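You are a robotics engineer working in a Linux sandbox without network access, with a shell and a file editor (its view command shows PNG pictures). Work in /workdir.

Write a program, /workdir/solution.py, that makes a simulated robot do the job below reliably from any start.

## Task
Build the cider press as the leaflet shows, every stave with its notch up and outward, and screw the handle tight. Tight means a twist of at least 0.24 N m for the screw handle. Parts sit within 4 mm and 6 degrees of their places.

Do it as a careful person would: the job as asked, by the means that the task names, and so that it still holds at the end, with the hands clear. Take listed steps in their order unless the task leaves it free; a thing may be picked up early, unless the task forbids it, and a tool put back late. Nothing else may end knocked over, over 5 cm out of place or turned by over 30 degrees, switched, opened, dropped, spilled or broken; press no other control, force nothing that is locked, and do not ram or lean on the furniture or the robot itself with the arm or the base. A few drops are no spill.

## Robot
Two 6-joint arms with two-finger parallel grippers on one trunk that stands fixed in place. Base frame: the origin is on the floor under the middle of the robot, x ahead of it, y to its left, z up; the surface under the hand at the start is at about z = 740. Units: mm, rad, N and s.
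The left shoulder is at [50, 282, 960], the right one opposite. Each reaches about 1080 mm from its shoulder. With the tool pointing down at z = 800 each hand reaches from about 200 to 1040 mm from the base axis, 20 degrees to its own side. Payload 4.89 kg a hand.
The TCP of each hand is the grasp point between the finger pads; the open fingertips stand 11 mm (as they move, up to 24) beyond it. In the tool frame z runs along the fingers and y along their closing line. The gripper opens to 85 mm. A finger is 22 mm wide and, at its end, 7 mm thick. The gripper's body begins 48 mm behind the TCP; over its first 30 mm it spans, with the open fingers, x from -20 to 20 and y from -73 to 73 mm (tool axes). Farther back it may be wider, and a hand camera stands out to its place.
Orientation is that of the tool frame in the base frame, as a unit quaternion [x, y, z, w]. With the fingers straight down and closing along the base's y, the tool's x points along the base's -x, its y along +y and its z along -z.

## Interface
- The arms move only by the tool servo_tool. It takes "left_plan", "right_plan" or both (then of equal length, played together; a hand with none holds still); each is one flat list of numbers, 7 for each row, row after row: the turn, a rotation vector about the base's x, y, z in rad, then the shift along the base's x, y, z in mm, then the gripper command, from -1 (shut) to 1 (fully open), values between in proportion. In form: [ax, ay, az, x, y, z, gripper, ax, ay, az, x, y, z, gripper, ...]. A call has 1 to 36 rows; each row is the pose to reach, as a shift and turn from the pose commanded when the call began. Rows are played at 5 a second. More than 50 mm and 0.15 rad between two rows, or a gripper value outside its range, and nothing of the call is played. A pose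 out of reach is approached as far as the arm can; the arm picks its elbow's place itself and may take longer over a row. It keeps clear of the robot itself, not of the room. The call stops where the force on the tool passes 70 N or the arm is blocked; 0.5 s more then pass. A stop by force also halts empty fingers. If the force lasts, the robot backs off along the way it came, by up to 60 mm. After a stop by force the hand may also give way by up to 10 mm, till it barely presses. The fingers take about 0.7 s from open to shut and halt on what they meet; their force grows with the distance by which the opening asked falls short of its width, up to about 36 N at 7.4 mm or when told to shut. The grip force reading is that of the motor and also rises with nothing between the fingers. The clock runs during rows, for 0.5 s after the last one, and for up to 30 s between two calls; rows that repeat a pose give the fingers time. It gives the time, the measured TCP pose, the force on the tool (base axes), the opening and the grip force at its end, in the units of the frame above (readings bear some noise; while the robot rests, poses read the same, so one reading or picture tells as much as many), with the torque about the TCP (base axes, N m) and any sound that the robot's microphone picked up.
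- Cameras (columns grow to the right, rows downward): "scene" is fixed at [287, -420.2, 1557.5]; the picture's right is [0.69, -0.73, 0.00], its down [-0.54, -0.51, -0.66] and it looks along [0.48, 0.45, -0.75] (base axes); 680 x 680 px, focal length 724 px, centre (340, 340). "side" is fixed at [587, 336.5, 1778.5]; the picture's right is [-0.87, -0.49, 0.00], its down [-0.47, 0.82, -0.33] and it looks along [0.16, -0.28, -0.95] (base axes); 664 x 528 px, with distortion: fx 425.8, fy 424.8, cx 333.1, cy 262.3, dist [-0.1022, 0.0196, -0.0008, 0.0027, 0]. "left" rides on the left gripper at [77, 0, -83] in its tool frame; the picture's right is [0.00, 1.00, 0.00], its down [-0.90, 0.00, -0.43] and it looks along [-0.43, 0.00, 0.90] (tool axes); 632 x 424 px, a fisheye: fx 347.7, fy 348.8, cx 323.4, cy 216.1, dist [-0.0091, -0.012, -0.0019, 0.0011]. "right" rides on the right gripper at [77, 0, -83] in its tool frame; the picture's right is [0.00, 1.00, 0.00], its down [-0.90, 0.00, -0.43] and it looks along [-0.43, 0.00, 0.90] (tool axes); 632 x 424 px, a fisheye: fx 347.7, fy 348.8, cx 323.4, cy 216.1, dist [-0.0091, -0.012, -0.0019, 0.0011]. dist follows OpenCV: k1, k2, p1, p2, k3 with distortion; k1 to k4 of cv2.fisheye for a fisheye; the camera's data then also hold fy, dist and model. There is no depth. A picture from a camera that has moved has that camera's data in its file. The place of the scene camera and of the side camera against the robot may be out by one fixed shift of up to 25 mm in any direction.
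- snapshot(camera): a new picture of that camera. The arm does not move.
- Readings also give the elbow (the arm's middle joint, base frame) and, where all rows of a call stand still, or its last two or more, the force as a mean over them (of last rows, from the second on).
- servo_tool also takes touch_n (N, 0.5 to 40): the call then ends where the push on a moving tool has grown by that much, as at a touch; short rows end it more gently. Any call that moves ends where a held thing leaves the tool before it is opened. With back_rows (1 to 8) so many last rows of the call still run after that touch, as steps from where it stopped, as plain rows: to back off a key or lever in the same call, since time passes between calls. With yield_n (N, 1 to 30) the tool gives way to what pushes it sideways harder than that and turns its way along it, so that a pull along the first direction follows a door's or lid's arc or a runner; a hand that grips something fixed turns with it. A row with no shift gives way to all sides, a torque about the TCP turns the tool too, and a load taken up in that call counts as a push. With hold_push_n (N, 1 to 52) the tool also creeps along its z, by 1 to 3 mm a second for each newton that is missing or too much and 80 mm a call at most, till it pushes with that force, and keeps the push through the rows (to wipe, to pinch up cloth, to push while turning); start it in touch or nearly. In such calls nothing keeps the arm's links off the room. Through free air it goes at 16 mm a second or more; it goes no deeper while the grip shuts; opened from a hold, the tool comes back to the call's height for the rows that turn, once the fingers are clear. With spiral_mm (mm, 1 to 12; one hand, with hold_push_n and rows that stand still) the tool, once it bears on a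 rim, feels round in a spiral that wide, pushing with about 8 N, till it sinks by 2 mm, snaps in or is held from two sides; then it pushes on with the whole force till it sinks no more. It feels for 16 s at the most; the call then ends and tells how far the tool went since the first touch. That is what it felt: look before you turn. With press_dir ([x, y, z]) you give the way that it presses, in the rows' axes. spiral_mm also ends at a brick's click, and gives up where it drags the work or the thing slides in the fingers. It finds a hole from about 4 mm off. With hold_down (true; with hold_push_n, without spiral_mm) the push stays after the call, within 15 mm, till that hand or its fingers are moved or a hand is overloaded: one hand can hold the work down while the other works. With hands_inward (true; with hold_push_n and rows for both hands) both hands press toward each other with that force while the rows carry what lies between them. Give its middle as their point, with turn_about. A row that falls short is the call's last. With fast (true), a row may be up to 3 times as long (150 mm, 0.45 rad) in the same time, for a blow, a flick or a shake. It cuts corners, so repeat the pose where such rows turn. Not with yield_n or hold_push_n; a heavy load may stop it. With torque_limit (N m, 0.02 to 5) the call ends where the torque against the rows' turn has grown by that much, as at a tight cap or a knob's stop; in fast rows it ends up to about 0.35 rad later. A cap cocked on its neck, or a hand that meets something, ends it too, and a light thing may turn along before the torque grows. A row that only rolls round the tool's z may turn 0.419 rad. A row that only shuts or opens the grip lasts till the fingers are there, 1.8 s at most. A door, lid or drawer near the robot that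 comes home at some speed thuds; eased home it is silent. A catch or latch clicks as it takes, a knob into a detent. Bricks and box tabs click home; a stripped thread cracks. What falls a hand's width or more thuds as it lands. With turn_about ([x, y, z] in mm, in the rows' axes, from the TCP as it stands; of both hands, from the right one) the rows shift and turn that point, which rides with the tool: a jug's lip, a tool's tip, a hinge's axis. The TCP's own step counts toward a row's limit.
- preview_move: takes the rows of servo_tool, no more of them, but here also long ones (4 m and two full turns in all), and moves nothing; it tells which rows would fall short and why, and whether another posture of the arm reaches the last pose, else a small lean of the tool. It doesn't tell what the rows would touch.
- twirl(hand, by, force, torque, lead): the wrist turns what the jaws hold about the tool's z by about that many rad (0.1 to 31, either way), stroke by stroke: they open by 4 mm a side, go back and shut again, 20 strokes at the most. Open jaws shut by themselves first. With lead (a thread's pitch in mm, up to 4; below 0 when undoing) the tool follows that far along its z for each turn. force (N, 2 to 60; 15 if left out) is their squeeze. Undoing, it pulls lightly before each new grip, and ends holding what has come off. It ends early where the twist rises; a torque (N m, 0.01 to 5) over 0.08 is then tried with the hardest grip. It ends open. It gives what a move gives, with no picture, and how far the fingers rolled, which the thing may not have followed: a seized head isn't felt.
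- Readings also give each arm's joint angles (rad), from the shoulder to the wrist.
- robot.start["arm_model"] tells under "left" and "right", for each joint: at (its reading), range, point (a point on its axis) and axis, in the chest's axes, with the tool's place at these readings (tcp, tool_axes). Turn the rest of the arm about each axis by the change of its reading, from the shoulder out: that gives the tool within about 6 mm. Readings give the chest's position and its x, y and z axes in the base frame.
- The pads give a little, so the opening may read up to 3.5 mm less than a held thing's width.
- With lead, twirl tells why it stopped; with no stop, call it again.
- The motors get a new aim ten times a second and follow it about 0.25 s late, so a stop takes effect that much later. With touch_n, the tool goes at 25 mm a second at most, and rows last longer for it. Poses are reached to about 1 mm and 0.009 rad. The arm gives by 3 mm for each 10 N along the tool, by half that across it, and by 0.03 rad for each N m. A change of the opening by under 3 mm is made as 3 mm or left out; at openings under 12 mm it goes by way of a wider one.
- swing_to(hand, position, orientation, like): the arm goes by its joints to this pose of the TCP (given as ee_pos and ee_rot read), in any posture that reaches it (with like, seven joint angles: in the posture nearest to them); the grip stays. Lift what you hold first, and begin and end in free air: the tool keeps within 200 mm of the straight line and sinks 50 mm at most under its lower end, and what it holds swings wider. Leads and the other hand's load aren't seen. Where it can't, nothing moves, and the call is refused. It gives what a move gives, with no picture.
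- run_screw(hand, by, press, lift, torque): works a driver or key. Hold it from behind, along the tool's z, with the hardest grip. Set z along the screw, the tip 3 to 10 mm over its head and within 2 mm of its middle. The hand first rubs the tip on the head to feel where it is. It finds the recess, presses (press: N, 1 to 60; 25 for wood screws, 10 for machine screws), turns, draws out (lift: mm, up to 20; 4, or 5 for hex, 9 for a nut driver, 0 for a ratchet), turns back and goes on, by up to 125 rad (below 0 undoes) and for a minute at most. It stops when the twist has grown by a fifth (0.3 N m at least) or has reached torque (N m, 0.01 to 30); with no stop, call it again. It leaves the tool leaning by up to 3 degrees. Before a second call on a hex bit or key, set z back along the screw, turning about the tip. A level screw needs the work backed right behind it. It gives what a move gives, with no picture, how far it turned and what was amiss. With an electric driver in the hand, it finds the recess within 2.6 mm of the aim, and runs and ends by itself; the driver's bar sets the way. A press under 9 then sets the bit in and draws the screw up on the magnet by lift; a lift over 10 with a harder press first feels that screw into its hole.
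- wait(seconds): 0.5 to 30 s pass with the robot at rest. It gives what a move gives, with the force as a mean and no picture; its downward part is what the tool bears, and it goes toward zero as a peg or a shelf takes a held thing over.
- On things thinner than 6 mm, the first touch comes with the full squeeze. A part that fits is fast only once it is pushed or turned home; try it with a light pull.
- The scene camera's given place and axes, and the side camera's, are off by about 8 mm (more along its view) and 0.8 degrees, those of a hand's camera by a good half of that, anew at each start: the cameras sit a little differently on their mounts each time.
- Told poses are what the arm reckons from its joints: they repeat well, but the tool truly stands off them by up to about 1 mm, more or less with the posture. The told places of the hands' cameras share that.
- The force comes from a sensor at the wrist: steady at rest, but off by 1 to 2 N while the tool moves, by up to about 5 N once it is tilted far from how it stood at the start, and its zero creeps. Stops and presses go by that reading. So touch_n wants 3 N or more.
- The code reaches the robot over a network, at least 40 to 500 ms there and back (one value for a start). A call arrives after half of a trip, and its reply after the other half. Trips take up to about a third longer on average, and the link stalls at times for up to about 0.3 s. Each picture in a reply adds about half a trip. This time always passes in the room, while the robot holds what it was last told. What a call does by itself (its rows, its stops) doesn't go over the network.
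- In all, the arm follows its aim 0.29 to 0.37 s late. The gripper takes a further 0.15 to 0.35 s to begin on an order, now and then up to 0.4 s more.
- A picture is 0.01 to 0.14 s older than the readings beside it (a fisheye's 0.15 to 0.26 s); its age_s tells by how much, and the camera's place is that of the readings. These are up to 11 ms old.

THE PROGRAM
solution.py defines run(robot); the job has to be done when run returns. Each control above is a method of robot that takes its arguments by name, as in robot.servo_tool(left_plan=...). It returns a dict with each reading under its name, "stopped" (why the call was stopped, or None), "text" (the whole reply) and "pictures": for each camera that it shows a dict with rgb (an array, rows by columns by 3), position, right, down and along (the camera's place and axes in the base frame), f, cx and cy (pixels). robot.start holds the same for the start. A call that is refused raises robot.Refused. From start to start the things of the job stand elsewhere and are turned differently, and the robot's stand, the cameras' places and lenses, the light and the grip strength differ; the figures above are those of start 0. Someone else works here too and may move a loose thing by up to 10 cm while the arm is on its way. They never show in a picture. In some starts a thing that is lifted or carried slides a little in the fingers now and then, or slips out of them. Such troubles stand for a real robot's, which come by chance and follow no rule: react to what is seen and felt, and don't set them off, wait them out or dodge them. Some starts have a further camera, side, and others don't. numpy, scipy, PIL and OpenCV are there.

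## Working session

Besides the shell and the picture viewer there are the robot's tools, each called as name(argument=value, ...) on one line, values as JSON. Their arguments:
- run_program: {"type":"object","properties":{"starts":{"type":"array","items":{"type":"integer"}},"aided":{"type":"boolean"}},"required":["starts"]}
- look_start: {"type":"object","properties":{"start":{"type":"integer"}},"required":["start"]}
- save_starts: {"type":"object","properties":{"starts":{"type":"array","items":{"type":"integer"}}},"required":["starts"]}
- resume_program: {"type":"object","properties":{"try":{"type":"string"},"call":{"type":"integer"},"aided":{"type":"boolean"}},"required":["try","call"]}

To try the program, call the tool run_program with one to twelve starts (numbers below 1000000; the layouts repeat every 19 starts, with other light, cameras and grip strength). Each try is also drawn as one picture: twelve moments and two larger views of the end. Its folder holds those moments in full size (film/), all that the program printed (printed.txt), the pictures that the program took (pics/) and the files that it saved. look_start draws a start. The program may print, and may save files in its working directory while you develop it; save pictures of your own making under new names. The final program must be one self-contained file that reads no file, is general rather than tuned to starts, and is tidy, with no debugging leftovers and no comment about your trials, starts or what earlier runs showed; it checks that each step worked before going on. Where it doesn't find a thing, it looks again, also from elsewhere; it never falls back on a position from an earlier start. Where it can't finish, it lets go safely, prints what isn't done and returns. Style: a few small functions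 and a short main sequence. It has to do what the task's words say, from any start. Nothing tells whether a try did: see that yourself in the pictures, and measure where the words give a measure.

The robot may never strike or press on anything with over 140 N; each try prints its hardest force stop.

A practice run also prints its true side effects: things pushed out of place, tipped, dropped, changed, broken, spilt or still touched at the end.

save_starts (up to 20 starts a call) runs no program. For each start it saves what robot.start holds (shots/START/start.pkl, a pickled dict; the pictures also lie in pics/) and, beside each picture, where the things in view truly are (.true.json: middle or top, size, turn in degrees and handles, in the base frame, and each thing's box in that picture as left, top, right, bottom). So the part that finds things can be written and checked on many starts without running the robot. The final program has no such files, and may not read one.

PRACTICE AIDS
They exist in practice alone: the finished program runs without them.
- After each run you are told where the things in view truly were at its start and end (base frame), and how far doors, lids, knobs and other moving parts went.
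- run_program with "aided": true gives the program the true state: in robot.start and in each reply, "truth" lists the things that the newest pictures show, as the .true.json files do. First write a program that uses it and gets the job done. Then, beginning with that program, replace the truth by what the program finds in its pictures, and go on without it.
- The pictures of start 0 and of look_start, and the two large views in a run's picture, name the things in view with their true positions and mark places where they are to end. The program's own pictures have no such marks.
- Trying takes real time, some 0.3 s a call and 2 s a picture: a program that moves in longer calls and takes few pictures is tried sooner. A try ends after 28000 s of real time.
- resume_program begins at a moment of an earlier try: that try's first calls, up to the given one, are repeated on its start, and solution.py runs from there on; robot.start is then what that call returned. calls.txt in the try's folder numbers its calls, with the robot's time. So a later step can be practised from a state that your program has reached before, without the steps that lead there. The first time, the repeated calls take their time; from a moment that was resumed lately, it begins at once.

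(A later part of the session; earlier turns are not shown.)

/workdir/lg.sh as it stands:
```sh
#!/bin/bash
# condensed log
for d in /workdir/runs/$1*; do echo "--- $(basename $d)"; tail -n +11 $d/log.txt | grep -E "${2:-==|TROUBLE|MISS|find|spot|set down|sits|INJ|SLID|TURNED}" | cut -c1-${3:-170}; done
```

run_program(starts=[57,47,48,50])

```text
start 57: the program ran to its end; ended at 1365 s after 651 calls; force stops 0; side effects: none; picture: runs/019_start57/film.png
truly, at the start (base frame, mm): cider press pan middle [752.0, 99.0, 840.0], turned -85.0 degrees; basket stave middle [878.0, 444.0, 806.0], turned 165.0 degrees; basket stave middle [869.0, 408.0, 806.0], turned 165.0 degrees; basket stave middle [859.0, 371.0, 806.0], turned 165.0 degrees; basket stave middle [849.0, 334.0, 806.0], turned 165.0 degrees; basket stave middle [840.0, 297.0, 806.0], turned 165.0 degrees; basket stave middle [830.0, 260.0, 806.0], turned 165.0 degrees; basket stave middle [834.0, -132.0, 806.0], turned -179.0 degrees; basket stave middle [834.0, -170.0, 806.0], turned -179.0 degrees; basket stave middle [835.0, -208.0, 806.0], turned -179.0 degrees; basket stave middle [835.0, -246.0, 806.0], turned -179.0 degrees; basket stave middle [835.0, -284.0, 806.0], turned -179.0 degrees; basket stave middle [836.0, -322.0, 806.0], turned -179.0 degrees; basket hoop middle [680.0, 374.0, 750.0], turned 100.0 degrees; pressing plate middle [714.0, -131.0, 792.0], turned -87.0 degrees; pressing block middle [688.0, -355.0, 754.0], turned 21.0 degrees
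truly, at the end (base frame, mm): cider press pan middle [752.0, 99.0, 840.0], turned -85.0 degrees; basket stave middle [814.0, 135.0, 820.0], turned 35.0 degrees; basket stave middle [825.0, 106.0, 820.0], turned 5.0 degrees; basket stave middle [790.0, 155.0, 820.0], turned 65.0 degrees; basket stave middle [759.0, 160.0, 820.0], turned 94.0 degrees; basket stave middle [715.0, 66.0, 820.0], turned -145.0 degrees; basket stave middle [799.0, 50.0, 820.0], turned -55.0 degrees; basket stave middle [730.0, 150.0, 820.0], turned 125.0 degrees; basket stave middle [710.0, 126.0, 820.0], turned 155.0 degrees; basket stave middle [769.0, 40.0, 820.0], turned -85.0 degrees; basket stave middle [705.0, 95.0, 820.0], turned -174.0 degrees; basket stave middle [739.0, 46.0, 820.0], turned -115.0 degrees; basket stave middle [819.0, 74.0, 820.0], turned -25.0 degrees; basket hoop middle [766.0, 101.0, 866.0], turned 96.0 degrees; pressing plate middle [765.0, 100.0, 832.0], turned -70.0 degrees; pressing block middle [765.0, 99.0, 898.0], turned 95.0 degrees
the right arm was stopped: stopped in row 15 (right hand): the held thing left the tool; the commanded pose is now the measured one
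the stave is not where it was
the right arm was stopped: stopped in row 6 (right hand): the held thing left the tool; the commanded pose is now the measured one
The press is built and its handle is tight.

start 47: the program ran to its end; ended at 2479 s after 1225 calls; force stops 0; side effects: none; picture: runs/019_start47/film.png
truly, at the start (base frame, mm): cider press pan middle [829.0, 88.0, 840.0], turned 176.0 degrees; basket stave middle [917.0, 438.0, 806.0], turned 155.0 degrees; basket stave middle [901.0, 404.0, 806.0], turned 155.0 degrees; basket stave middle [885.0, 369.0, 806.0], turned 155.0 degrees; basket stave middle [869.0, 335.0, 806.0], turned 155.0 degrees; basket stave middle [853.0, 300.0, 806.0], turned 155.0 degrees; basket stave middle [838.0, 266.0, 806.0], turned 155.0 degrees; basket stave middle [830.0, -93.0, 806.0], turned -177.0 degrees; basket stave middle [831.0, -131.0, 806.0], turned -177.0 degrees; basket stave middle [833.0, -169.0, 806.0], turned -177.0 degrees; basket stave middle [835.0, -207.0, 806.0], turned -177.0 degrees; basket stave middle [837.0, -245.0, 806.0], turned -177.0 degrees; basket stave middle [839.0, -282.0, 806.0], turned -177.0 degrees; basket hoop middle [649.0, 447.0, 750.0], turned -92.0 degrees; pressing plate middle [712.0, -112.0, 792.0], turned -95.0 degrees; pressing block middle [719.0, -296.0, 754.0], turned 56.0 degrees
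truly, at the end (base frame, mm): cider press pan middle [829.0, 88.0, 840.0], turned 176.0 degrees; basket stave middle [862.0, 126.0, 820.0], turned 56.0 degrees; basket stave middle [882.0, 102.0, 820.0], turned 25.0 degrees; basket stave middle [832.0, 136.0, 820.0], turned 85.0 degrees; basket stave middle [889.0, 72.0, 820.0], turned -4.0 degrees; basket stave middle [773.0, 49.0, 820.0], turned -154.0 degrees; basket stave middle [794.0, 25.0, 820.0], turned -124.0 degrees; basket stave middle [801.0, 130.0, 820.0], turned 116.0 degrees; basket stave middle [768.0, 79.0, 820.0], turned 176.0 degrees; basket stave middle [778.0, 109.0, 820.0], turned 147.0 degrees; basket stave middle [855.0, 21.0, 820.0], turned -64.0 degrees; basket stave middle [824.0, 15.0, 820.0], turned -94.0 degrees; basket stave middle [878.0, 42.0, 820.0], turned -34.0 degrees; basket hoop middle [828.0, 76.0, 866.0], turned 176.0 degrees; pressing plate middle [828.0, 75.0, 832.0], turned -87.0 degrees; pressing block middle [827.0, 75.0, 898.0], turned -5.0 degrees
the right arm was stopped: stopped in row 5 (right hand): the held thing left the tool; the commanded pose is now the measured one
the fingers missed the stave
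the left arm was stopped: stopped in row 5 (left hand): the held thing left the tool; the commanded pose is now the measured one
the left arm was stopped: stopped in row 6 (left hand): the held thing left the tool; the commanded pose is now the measured one
the handle is not to be found
the handle is not to be found
the handle is not to be found
the handle is not to be found
the handle is not to be found
the handle is not to be found
the handle is not to be found
the handle is not to be found
the handle is not to be found
the handle is not to be found
the handle is not where it was
Not done, as the handle does not get into place: handle, tightening.

start 48: the program ran to its end; ended at 1103 s after 508 calls; force stops 0; side effects: none; picture: runs/019_start48/film.png
truly, at the start (base frame, mm): cider press pan middle [368.0, 135.0, 840.0], turned -85.0 degrees; basket stave middle [569.0, 483.0, 806.0], turned 174.0 degrees; basket stave middle [565.0, 445.0, 806.0], turned 174.0 degrees; basket stave middle [561.0, 407.0, 806.0], turned 174.0 degrees; basket stave middle [558.0, 369.0, 806.0], turned 174.0 degrees; basket stave middle [554.0, 332.0, 806.0], turned 174.0 degrees; basket stave middle [550.0, 294.0, 806.0], turned 174.0 degrees; basket stave middle [597.0, -71.0, 806.0], turned 161.0 degrees; basket stave middle [585.0, -107.0, 806.0], turned 161.0 degrees; basket stave middle [573.0, -143.0, 806.0], turned 161.0 degrees; basket stave middle [561.0, -179.0, 806.0], turned 161.0 degrees; basket stave middle [548.0, -215.0, 806.0], turned 161.0 degrees; basket stave middle [536.0, -251.0, 806.0], turned 161.0 degrees; basket hoop middle [373.0, 423.0, 750.0], turned -48.0 degrees; pressing plate middle [394.0, -194.0, 792.0],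 turned 55.0 degrees; pressing block middle [569.0, 38.0, 754.0], turned 107.0 degrees
truly, at the end (base frame, mm): cider press pan middle [368.0, 135.0, 840.0], turned -85.0 degrees; basket stave middle [430.0, 171.0, 820.0], turned 35.0 degrees; basket stave middle [387.0, 76.0, 820.0], turned -85.0 degrees; basket stave middle [441.0, 142.0, 820.0], turned 6.0 degrees; basket stave middle [416.0, 87.0, 820.0], turned -54.0 degrees; basket stave middle [406.0, 191.0, 820.0], turned 65.0 degrees; basket stave middle [436.0, 111.0, 820.0], turned -25.0 degrees; basket stave middle [375.0, 197.0, 820.0], turned 96.0 degrees; basket stave middle [345.0, 185.0, 820.0], turned 126.0 degrees; basket stave middle [325.0, 161.0, 820.0], turned 156.0 degrees; basket stave middle [321.0, 130.0, 820.0], turned -174.0 degrees; basket stave middle [332.0, 101.0, 820.0], turned -144.0 degrees; basket stave middle [356.0, 81.0, 820.0], turned -113.0 degrees; basket hoop middle [380.0, 136.0, 866.0], turned -84.0 degrees; pressing plate middle [380.0, 136.0, 832.0], turned 134.0 degrees; pressing block middle [380.0, 137.0, 898.0], turned 97.0 degrees
The press is built and its handle is tight.

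start 50: the program ran to its end; ended at 1135 s after 511 calls; force stops 0; side effects: none; picture: runs/019_start50/film.png
truly, at the start (base frame, mm): cider press pan middle [491.0, 55.0, 840.0], turned 79.0 degrees; basket stave middle [718.0, 448.0, 806.0], turned 166.0 degrees; basket stave middle [708.0, 411.0, 806.0], turned 166.0 degrees; basket stave middle [699.0, 374.0, 806.0], turned 166.0 degrees; basket stave middle [689.0, 337.0, 806.0], turned 166.0 degrees; basket stave middle [680.0, 301.0, 806.0], turned 166.0 degrees; basket stave middle [670.0, 264.0, 806.0], turned 166.0 degrees; basket stave middle [570.0, -201.0, 806.0], turned -176.0 degrees; basket stave middle [573.0, -239.0, 806.0], turned -176.0 degrees; basket stave middle [576.0, -277.0, 806.0], turned -176.0 degrees; basket stave middle [579.0, -314.0, 806.0], turned -176.0 degrees; basket stave middle [582.0, -352.0, 806.0], turned -176.0 degrees; basket stave middle [585.0, -390.0, 806.0], turned -176.0 degrees; basket hoop middle [500.0, 357.0, 750.0], turned -98.0 degrees; pressing plate middle [695.0, -9.0, 792.0], turned -83.0 degrees; pressing block middle [458.0, -363.0, 754.0], turned 134.0 degrees
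truly, at the end (base frame, mm): cider press pan middle [491.0, 55.0, 840.0], turned 79.0 degrees; basket stave middle [490.0, 117.0, 820.0], turned 78.0 degrees; basket stave middle [459.0, 115.0, 820.0], turned 108.0 degrees; basket stave middle [538.0, 46.0, 820.0], turned -11.0 degrees; basket stave middle [421.0, 38.0, 820.0], turned -161.0 degrees; basket stave middle [524.0, 18.0, 820.0], turned -41.0 degrees; basket stave middle [498.0, 1.0, 820.0], turned -72.0 degrees; basket stave middle [519.0, 104.0, 820.0], turned 50.0 degrees; basket stave middle [439.0, 12.0, 820.0], turned -131.0 degrees; basket stave middle [536.0, 78.0, 820.0], turned 19.0 degrees; basket stave middle [467.0, -1.0, 820.0], turned -101.0 degrees; basket stave middle [433.0, 97.0, 820.0], turned 139.0 degrees; basket stave middle [419.0, 69.0, 820.0], turned 169.0 degrees; basket hoop middle [479.0, 58.0, 866.0], turned -101.0 degrees; pressing plate middle [479.0, 59.0, 832.0], turned -72.0 degrees; pressing block middle [478.0, 57.0, 898.0], turned -102.0 degrees
The press is built and its handle is tight.
```

```bash
cd /workdir && ./lg.sh 019_start57 "DETOUR|TROUBLE|MISS|find|spot|set down|SLID|TURNED|handle|twirl|round|twist" 160 | awk '!/twist/ || NR%3==0'; ./lg.sh 019_start47 "DETOUR|TROUBLE|MISS|find|spot|set down|SLID|TURNED|handle|shut [^78]" 160 | head -50
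```

```text
--- 019_start57
280:   held stave 60 [0.1 -0.2 -3.6|0.2 -0.0 -0.3] 0.89 103  SLID alt 0.89
302: TROUBLE the right arm was stopped: stopped in row 15 (right hand): the held thing left the tool; the commanded pose is now the measured one
316: find stave [672.2 -108.3 747.0|-111.3 -28.6 -110.4] 0.95 584 (0.81 0.75 0.68 0.64)
316: == stave 9 right -165.63 DETOUR [672.2 -108.3 747.0|-111.3 -28.6 -110.4] [19.1 -0.0 84.0|127.3 -0.0 -127.3]
326: spot -128.59 [667.0 -116.5 746.5|90.7 -52.4 90.7] [709.0 -189.2 765.9|90.0 155.9 -0.0]
332: set down STOP13 [0.4 0.6 -0.7|0.1 -0.3 0.1] (1.20 -1.10 0.70)
336: == stave 9 right -85.00 DETOUR [665.9 -116.9 745.1|90.9 -52.2 90.9] [20.0 0.0 80.7|166.3 -0.0 -68.9]
342: TROUBLE the stave is not where it was
355: find stave [632.4 -212.1 747.1|109.0 -32.3 107.2] 0.85 491 (0.71 0.64 0.57 0.56)
355: == stave 9 right -186.73 DETOUR [632.4 -212.1 747.1|109.0 -32.3 107.2] [21.5 0.0 94.0|151.8 -0.0 -96.7]
365: spot -133.64 [667.0 -116.5 746.5|90.7 -52.4 90.7] [714.2 -198.2 769.5|-78.7 -136.3 -17.5]
371: set down STOP14 [-0.6 -0.5 -0.1|0.1 -0.2 -0.3] (1.80 0.00 0.20)
375: == stave 9 right -85.00 DETOUR [667.1 -116.1 746.5|91.0 -52.2 91.0] [20.0 0.0 80.7|166.3 -0.0 -68.9]
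385: spot 106.77 [710.0 -90.0 740.0|0.0 0.0 180.0] [690.0 -90.0 820.7|0.0 135.0 0.0]
392: set down STOP13 [0.7 0.0 1.0|0.1 -0.2 0.1] (1.20 -1.80 3.00)
409: find stave [707.7 -90.2 740.8|-0.0 -0.1 -178.5] 0.88 550 (0.74 0.58 0.57 0.54)
495:   held hoop 108 [0.1 0.3 -3.1|1.3 0.0 0.1] 0.72 283  SLID alt 0.75
519: TROUBLE the right arm was stopped: stopped in row 6 (right hand): the held thing left the tool; the commanded pose is now the measured one
533: find block [662.5 -354.3 740.0|-0.0 0.0 55.3] 0.91 462 (0.75 0.43 0.34 0.28)
576: == handle 11 left 17.07 direct [607.1 -256.5 739.4|0.0 0.0 -9.9] [-0.0 0.0 45.0|0.0 180.0 0.0]
580:   see handle 125 [0.4 0.1 -0.0|0.0 -0.0 -0.5] 0.88 136
583:   see handle 126 [0.1 -0.1 0.7|0.0 -0.0 -0.0] 0.84 132
589:   held handle 127 [-0.3 0.3 0.6|0.3 -0.1 -0.2] 0.70 114   alt 0.70
600:   see handle 128 [-0.3 -0.4 0.1|0.3 -0.2 -0.3] 0.76 135
600: sits handle [0.1 0.2 0.2|0.3 -0.2 -0.9]
602: round [-0.3 0.5 -0.4|-0.3 0.1 -0.3] (-1.10 -0.30 1.20)
605: twirl True [763.9 100.5 969.0|99.1 150.0 -0.5]
608: handle [0.0 0.0 182.0|0.0 0.0 154.7]
608:   see handle 129 [0.3 0.1 0.1|0.2 -0.1 -0.0] 0.73 118
610: round [-0.2 0.0 -0.1|-0.1 0.0 -0.3] (-0.70 0.10 1.10)
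622: twist 0.12
634: twist -0.02
646: twist 0.40
650: handle [0.0 0.0 183.0|0.0 0.0 157.0]
650:   see handle 130 [0.3 -0.1 -0.4|0.2 0.1 -0.4] 0.73 114
--- 019_start47
54: shut 29.60 (2.50 -2.10 0.00)
55: TROUBLE the right arm was stopped: stopped in row 5 (right hand): the held thing left the tool; the commanded pose is now the measured one
69: find plate [716.7 -111.2 740.5|-0.0 0.0 0.0] 0.83 1072 (0.76 0.34 0.23 0.23)
77: shut 29.60 (2.50 -1.80 -0.60)
223: shut 12.70 (-1.10 1.40 -1.10)
224: TROUBLE the fingers missed the stave
237: find stave [840.3 -283.1 749.9|-0.4 -0.4 -177.6] 0.78 491 (0.65 0.56 0.56 0.49)
416: shut 34.10 (-0.60 -0.60 0.30)
420:   held hoop 92 [-0.5 0.8 -5.0|0.3 1.4 -0.5] 0.59 299  SLID alt 0.57
442: shut 43.90 (0.40 -1.90 0.50)
467: shut 40.00 (-0.40 -0.10 0.20)
468: TROUBLE the left arm was stopped: stopped in row 5 (left hand): the held thing left the tool; the commanded pose is now the measured one
482: find washer [645.0 124.9 739.9|-0.0 0.0 -0.0] 0.87 392 (0.70 0.19 0.19 0.15)
490: shut 40.00 (-0.20 0.30 -0.10)
503: == handle 11 left 8.43 direct [588.6 -157.7 739.3|-0.0 0.0 -69.4] [-0.0 0.0 45.0|0.0 180.0 0.0]
506:   see handle 109 [1.0 0.5 -0.0|0.0 0.0 -2.5] 0.80 137
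509:   see handle 110 [0.0 0.2 0.4|0.0 0.0 -0.5] 0.80 134
511: shut 32.00 (-1.20 -0.20 0.90)
513: TROUBLE the left arm was stopped: stopped in row 6 (left hand): the held thing left the tool; the commanded pose is now the measured one
528: find handle [641.8 -141.0 741.2|0.0 -0.0 107.6] 0.43 559 (0.37 0.25 0.24 0.22)
548: find handle [642.7 -139.3 739.9|0.0 0.0 101.1] 0.42 699 (0.37 0.26 0.25 0.22)
560: find handle [639.7 -141.7 741.9|0.0 -0.0 107.4] 0.33 559 (0.28 0.25 0.23 0.21)
580: find handle [644.7 -140.9 737.4|0.0 0.0 107.4] 0.44 690 (0.38 0.22 0.17 0.16)
580: TROUBLE the handle is not to be found
592: find handle [641.8 -141.2 740.0|0.0 -0.0 107.8] 0.41 558 (0.35 0.24 0.23 0.22)
612: find handle [643.4 -140.2 739.3|0.0 0.0 101.8] 0.42 778 (0.37 0.22 0.21 0.20)
624: find handle [641.8 -141.3 741.4|0.0 -0.0 107.8] 0.42 559 (0.36 0.25 0.24 0.22)
644: find handle [644.4 -141.7 737.5|0.0 0.0 107.0] 0.43 689 (0.38 0.26 0.24 0.23)
644: TROUBLE the handle is not to be found
656: find handle [641.9 -141.4 741.4|0.0 -0.0 107.5] 0.40 559 (0.34 0.27 0.25 0.24)
676: find handle [642.6 -139.5 740.3|0.0 0.0 100.5] 0.42 710 (0.37 0.23 0.21 0.20)
688: find handle [641.9 -141.1 740.5|0.0 -0.0 107.6] 0.37 558 (0.31 0.23 0.23 0.22)
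708: find handle [645.0 -140.6 738.1|0.0 -0.0 107.4] 0.46 690 (0.40 0.24 0.22 0.19)
708: TROUBLE the handle is not to be found
720: find handle [641.6 -141.3 741.6|0.0 -0.0 107.8] 0.42 558 (0.36 0.25 0.22 0.22)
740: find handle [644.7 -139.5 738.7|0.0 0.0 103.0] 0.39 783 (0.34 0.27 0.23 0.21)
752: find handle [641.5 -141.6 741.3|0.0 -0.0 107.6] 0.41 559 (0.35 0.28 0.24 0.24)
772: find handle [643.3 -140.5 739.1|0.0 0.0 103.5] 0.39 690 (0.34 0.23 0.22 0.22)
772: TROUBLE the handle is not to be found
784: find handle [641.8 -141.1 740.3|-0.0 -0.0 107.5] 0.38 559 (0.32 0.25 0.24 0.24)
804: find handle [642.7 -139.7 739.7|0.0 0.0 102.2] 0.42 704 (0.37 0.26 0.23 0.23)
816: find handle [641.8 -141.1 741.2|0.0 -0.0 107.4] 0.40 559 (0.34 0.25 0.23 0.23)
836: find handle [645.1 -141.4 736.9|0.0 -0.0 107.4] 0.45 688 (0.39 0.26 0.22 0.14)
836: TROUBLE the handle is not to be found
848: find handle [641.8 -141.3 741.0|0.0 -0.0 107.7] 0.40 559 (0.34 0.27 0.25 0.23)
868: find handle [642.8 -139.7 739.6|0.0 0.0 101.8] 0.42 778 (0.37 0.30 0.26 0.23)
880: find handle [641.2 -141.2 741.9|-0.0 -0.0 108.1] 0.41 558 (0.35 0.26 0.22 0.21)
900: find handle [642.3 -139.8 739.4|0.0 -0.0 102.8] 0.38 691 (0.33 0.25 0.25 0.24)
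900: TROUBLE the handle is not to be found
```

View /workdir/runs/019_start47/film.png

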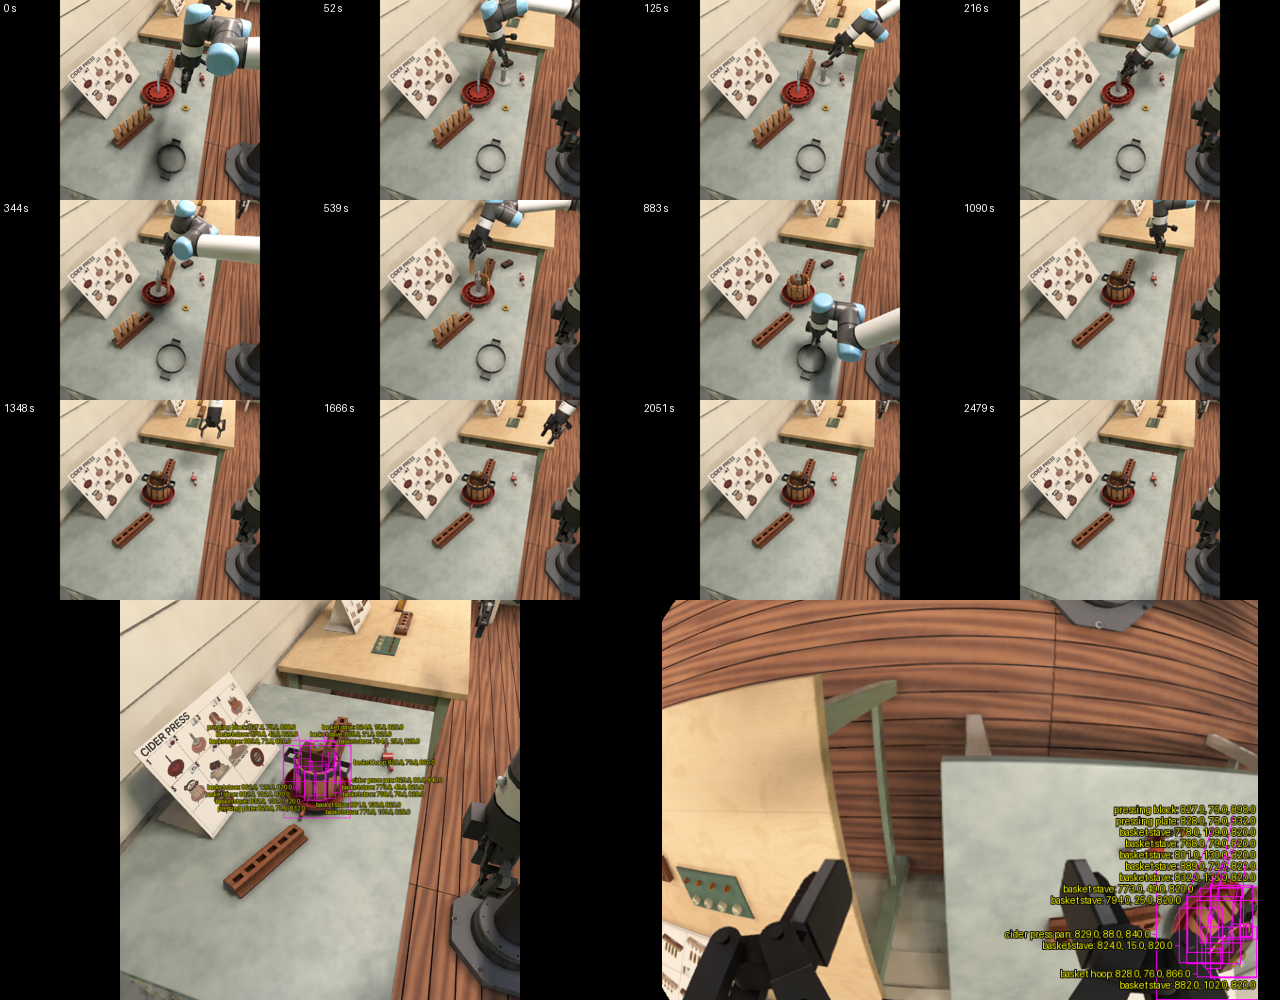

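```bash
cd /workdir && ls && wc -l src/* && cat mk.sh && cat src/a_frames.py src/b_shapes.py
```

```text
dev
keep012.py
lg.sh
mk.sh
mont.py
pics
raw.py
runs
shots
sm.sh
solution.py
src
src_old
start0
tab.py
v
   76 src/a_frames.py
  174 src/b_shapes.py
  265 src/c_vision.py
  105 src/d_arm.py
  212 src/e_bench.py
  342 src/f_job.py
 1174 total
#!/bin/bash
# dev build: ./mk.sh [main]
cd /workdir; if [ -n "$1" ]; then cat src/[a-y]_*.py "$@" dev/dbg.py > solution.py; else cat src/*_*.py dev/dbg.py > solution.py; fi; python3 -c "import ast;ast.parse(open('solution.py').read())"
"""Builds the cider press in the leaflet's order and screws its handle tight.

Every part is found by matching a model of its edges to the hand cameras' pictures. The cameras
are calibrated on the pan first. Lengths are in mm, angles in rad, poses are 4 x 4 matrices.
"""
import contextlib
import functools
import itertools
from collections import namedtuple

import cv2
import numpy as np
from numpy import pi
from numpy.linalg import inv, norm
from scipy.optimize import least_squares, linear_sum_assignment
from scipy.spatial.transform import Rotation
from scipy.stats import qmc

DEG = pi / 180
TABLE_Z = 740.0
CLEAR_Z = TABLE_Z + 250     # a hand this high passes over all parts


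class Failed(Exception):
    """A step did not work."""


# ---------------------------------------------------------------- poses

def frame(position=(0, 0, 0), turn=(0, 0, 0)):
    pose = np.eye(4)
    pose[:3, :3] = cv2.Rodrigues(np.array(turn, float))[0]
    pose[:3, 3] = position
    return pose


def flat(x=0, y=0, z=0, yaw=0):
    return frame((x, y, z), (0, 0, yaw))


def nudge(six):
    return frame(six[:3], six[3:6])


def raised(pose, by):
    return flat(z=by) @ pose


def carry(pose, points):
    return points @ pose[:3, :3].T + pose[:3, 3]


def turn_of(pose):
    return Rotation.from_matrix(pose[:3, :3]).as_rotvec()


def yaw_of(pose):
    return np.arctan2(pose[1, 0], pose[0, 0])


def turned_like(model, pose, period):
    """A pose turned about its z as near to another as a period allows; without a period, all the way."""
    yaw = yaw_of(inv(pose) @ model)
    return pose @ flat(yaw=round(yaw / period) * period if period else yaw)


def finger_length(opening):
    """How far the fingertips stand beyond the TCP."""
    return 11 + 0.92 * (np.sqrt(57.15 ** 2 - (opening / 2 - 4.9) ** 2) - 43)


def tool_at(tips, heading, lean, opening):
    """Tool pose with the fingertips round a point. With a lean, they point along the heading."""
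    return flat(*tips, heading) @ frame(turn=(0, pi - lean, 0)) @ flat(z=-finger_length(opening))


# ---------------------------------------------------------------- models of the parts

class Shape:
    """Edges to look for and convex solids that hide them. Top faces also go into the outline."""

    def __init__(self, period=None, colour=None):
        self.period = period            # the turn after which it looks the same; None if round
        self.colour = colour            # a mix of R, G, B that is greater left of every edge
        self.edges = np.zeros((0, 7))   # point, tangent, 1 if part of the outline from above
        self.rods = []                  # cylinders, whose sides depend on the viewpoint
        self.solids = []                # rows n, d of the half-spaces n.x + d < 0
        self.corners = []               # of those solids that are boxes

    def line(self, a, b, top=False, gap=4.0):
        a, b = np.array(a, float), np.array(b, float)
        count = max(2, int(norm(b - a) / gap))
        points = a + (b - a) * ((np.arange(count) + 1) / (count + 1))[:, None]
        rest = np.tile([*(b - a) / norm(b - a), top], (count, 1))
        self.edges = np.vstack([self.edges, np.hstack([points, rest])])
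        return self

    def loop(self, corners, top=True, gap=4.0):
        for a, b in zip(corners, np.roll(corners, -1, axis=0)):
            self.line(a, b, top, gap)
        return self

    def circle(self, radius, z, top=True, sense=1):
        a = np.linspace(0, 2 * pi, int(np.clip(2.4 * radius, 24, 120)), endpoint=False)
        cos, sin, one = np.cos(a), np.sin(a), np.ones_like(a)
        rows = np.c_[radius * cos, radius * sin, z * one, -sense * sin, sense * cos, 0 * one, top * one]
        self.edges = np.vstack([self.edges, rows])
        return self

    def lump(self, xs, ys, zs):
        normals = np.kron(np.eye(3), [[-1], [1]])
        self.solids.append(np.c_[normals, [xs[0], -xs[1], ys[0], -ys[1], zs[0], -zs[1]]])
        self.corners.append(np.array(list(itertools.product(xs, ys, zs))))
        return self

    def box(self, xs, ys, zs, top=True, gap=4.0):
        corners = [(xs[i], ys[j]) for i, j in ((0, 0), (1, 0), (1, 1), (0, 1))]
        self.loop([(*c, zs[0]) for c in corners], False, gap)
        self.loop([(*c, zs[1]) for c in corners], top, gap)
        for c in corners:
            self.line((*c, zs[0]), (*c, zs[1]), False, gap)
        return self.lump(xs, ys, zs)

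    def drum(self, radius, zs):
        a = np.arange(20) * pi / 10
        sides = np.c_[np.cos(a), np.sin(a), 0 * a, 0 * a - 0.985 * radius]
        self.solids.append(np.vstack([sides, [0, 0, -1, zs[0]], [0, 0, 1, -zs[1]]]))
        return self

    def cylinder(self, radius, zs):
        self.rods.append((np.array([0, 0, zs[0]], float), np.array([0, 0, zs[1]], float), radius))
        return self.circle(radius, zs[0], False).circle(radius, zs[1]).drum(radius, zs)

    def add(self, other, pose):
        e = other.edges
        moved = np.c_[carry(pose, e[:, :3]), e[:, 3:6] @ pose[:3, :3].T, e[:, 6]]
        self.edges = np.vstack([self.edges, moved])
        self.rods += [(carry(pose, a), carry(pose, b), radius) for a, b, radius in other.rods]
        self.solids += [solid @ inv(pose) for solid in other.solids]
        self.corners += [carry(pose, corners) for corners in other.corners]
        return self

    @property
    def middle(self):
        return (self.edges[:, :3].min(axis=0) + self.edges[:, :3].max(axis=0)) / 2

    def seen_from(self, eye):
        """All edges, with the sides of the cylinders."""
        sides = Shape()
        for a, b, radius in self.rods:
            axis = (b - a) / norm(b - a)
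            out = eye - a - (eye - a) @ axis * axis
            if norm(out) > 3 * radius:
                cos = radius / norm(out)
                for sin in np.sqrt(1 - cos ** 2) * np.array([1, -1]):
                    off = (cos * out + sin * np.cross(axis, out)) * cos
                    sides.line(a + off, b + off, True)
        return np.vstack([self.edges, sides.edges])


def pan_shape():
    """The spout points along -y; socket k lies at 30 k degrees."""
    pan = Shape(pi / 6, colour=(1, -0.7, 0)).circle(101, 42).circle(96.5, 42, sense=-1).circle(74.2, 39.7)
    socket = Shape().loop([(53, -13, 39.7), (53, 13, 39.7), (67.7, 13, 39.7), (67.7, -13, 39.7)])
    for k in range(12):
        pan.add(socket, flat(yaw=k * pi / 6))
    return pan.drum(7.5, (43, 201))


def stave_shape():
    """The notch is at the top, on the +x side; the tongue beside it is tapered. Short edges weigh more."""
    stave = Shape(2 * pi)
    for y in (-12, 12):
        for x, low, high in ((-6.5, 0, 108), (6.5, 0, 92), (1.5, 92, 108)):
            stave.line((x, y, low), (x, y, high))
        stave.line((-6.5, y, 0), (6.5, y, 0), gap=1.1).line((1.5, y, 92), (6.5, y, 92), gap=0.7)
        stave.line((-5.5, y / 1.2, 112), (-1, y / 1.2, 112), True, 0.7)
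    for x, z, half in ((-6.5, 0, 12), (6.5, 0, 12), (1.5, 92, 12), (6.5, 92, 12), (-5.5, 112, 10), (-1, 112, 10)):
        stave.line((x, -half, z), (x, half, z), z > 100, 2.5)
    stave.lump((-6.5, 6.5), (-12, 12), (0, 92)).lump((-6.5, 1.5), (-12, 12), (91, 107.5))
    return stave.lump((-5.5, -1), (-10, 10), (107, 112))


def hoop_shape():
    """The lugs lie along x."""
    hoop = Shape(pi).circle(67, 20).circle(64, 20).circle(67, 0, False).circle(64, 0, False)
    for k in range(36):
        hoop.add(Shape().lump((64.1, 66.8), (-5.9, 5.9), (0, 20)), flat(yaw=k * pi / 18))
    lug = Shape().lump((94, 97), (-21.5, 21.5), (0, 20))
    for z, (x, y) in itertools.product((0, 20), ((97, 21.5), (94, 18.5))):
        lug.line((x, -y, z), (x, y, z), z > 0).line((65, y, z), (x, y, z), z > 0).line((65, -y, z), (x, -y, z), z > 0)
    lug.lump((64, 97), (18.5, 21.5), (0, 20)).lump((64, 97), (-21.5, -18.5), (0, 20))
    return hoop.add(lug, flat()).add(lug, flat(yaw=pi))


def handle_shape():
    """The bar lies along x."""
    handle = Shape(pi).cylinder(16, (0, 34)).circle(7, 34)
    arm = Shape()
    arm.rods = [(np.array([18., 0, 14]), np.array([54., 0, 14]), 4), (np.array([54., 0, 14]), np.array([65., 0, 14]), 6)]
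    arm.lump((16, 65), (-2.8, 2.8), (11.2, 16.8))
    return handle.add(arm, flat()).add(arm, flat(yaw=pi))


def gripper_shape(opening):
    hand = Shape().lump((-20, 20), (-75, 75), (-80, -48))
    tip, gap = finger_length(opening), opening / 2
    for side in (1, -1):
        hand.lump((-11, 11), sorted((side * gap, side * (gap + 13))), (tip - 38, tip))
        hand.lump((-20, 20), sorted((side * gap, side * 75)), (-50, tip - 40))
    return hand


PAN = pan_shape()
SPOUT = Shape(2 * pi, PAN.colour).line((-5.5, -103, 29), (-5.5, -125, 29), gap=2).line((5.5, -125, 29), (5.5, -103, 29), gap=2)
STAVE = stave_shape()
RACK = Shape(pi).box((-35, 35), (-120, 120), (0, 10), gap=7).box((-19.5, 19.5), (-120, 120), (10, 30), gap=7)
PLATE = Shape().cylinder(51.5, (0, 8)).cylinder(15, (8, 104)).circle(7.3, 104)
HOOP = hoop_shape()
BLOCK = Shape(pi).box((-45, 45), (-22, 22), (0, 28)).circle(7.5, 27.5)
WASHER = Shape().cylinder(20, (0, 10)).circle(8.2, 10)
HANDLE = handle_shape()
# A stave on each of its four sides, with its middle over the origin and its foot toward +x.
LYING = [frame((56, 0, (6.5, 12)[k % 2]), (0, -pi / 2, 0)) @ flat(yaw=k * pi / 2) for k in range(4)]


class Thing:
    """A shape with its pose: in the base frame, or in the frame of the thing that it is on."""

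    def __init__(self, name, shape, local=None, on=None):
        self.name, self.shape, self.local, self.on = name, shape, local, on
        self.lost = False

    @property
    def pose(self):
        return self.local if self.on is None else self.on.pose @ self.local

    @pose.setter
    def pose(self, pose):
        self.local = pose if self.on is None else inv(self.on.pose) @ pose

    def put_on(self, other):
        pose, self.on = self.pose, other
        self.pose = pose

    def solids(self):
        back = inv(self.pose)
        return [solid @ back for solid in self.shape.solids]
```

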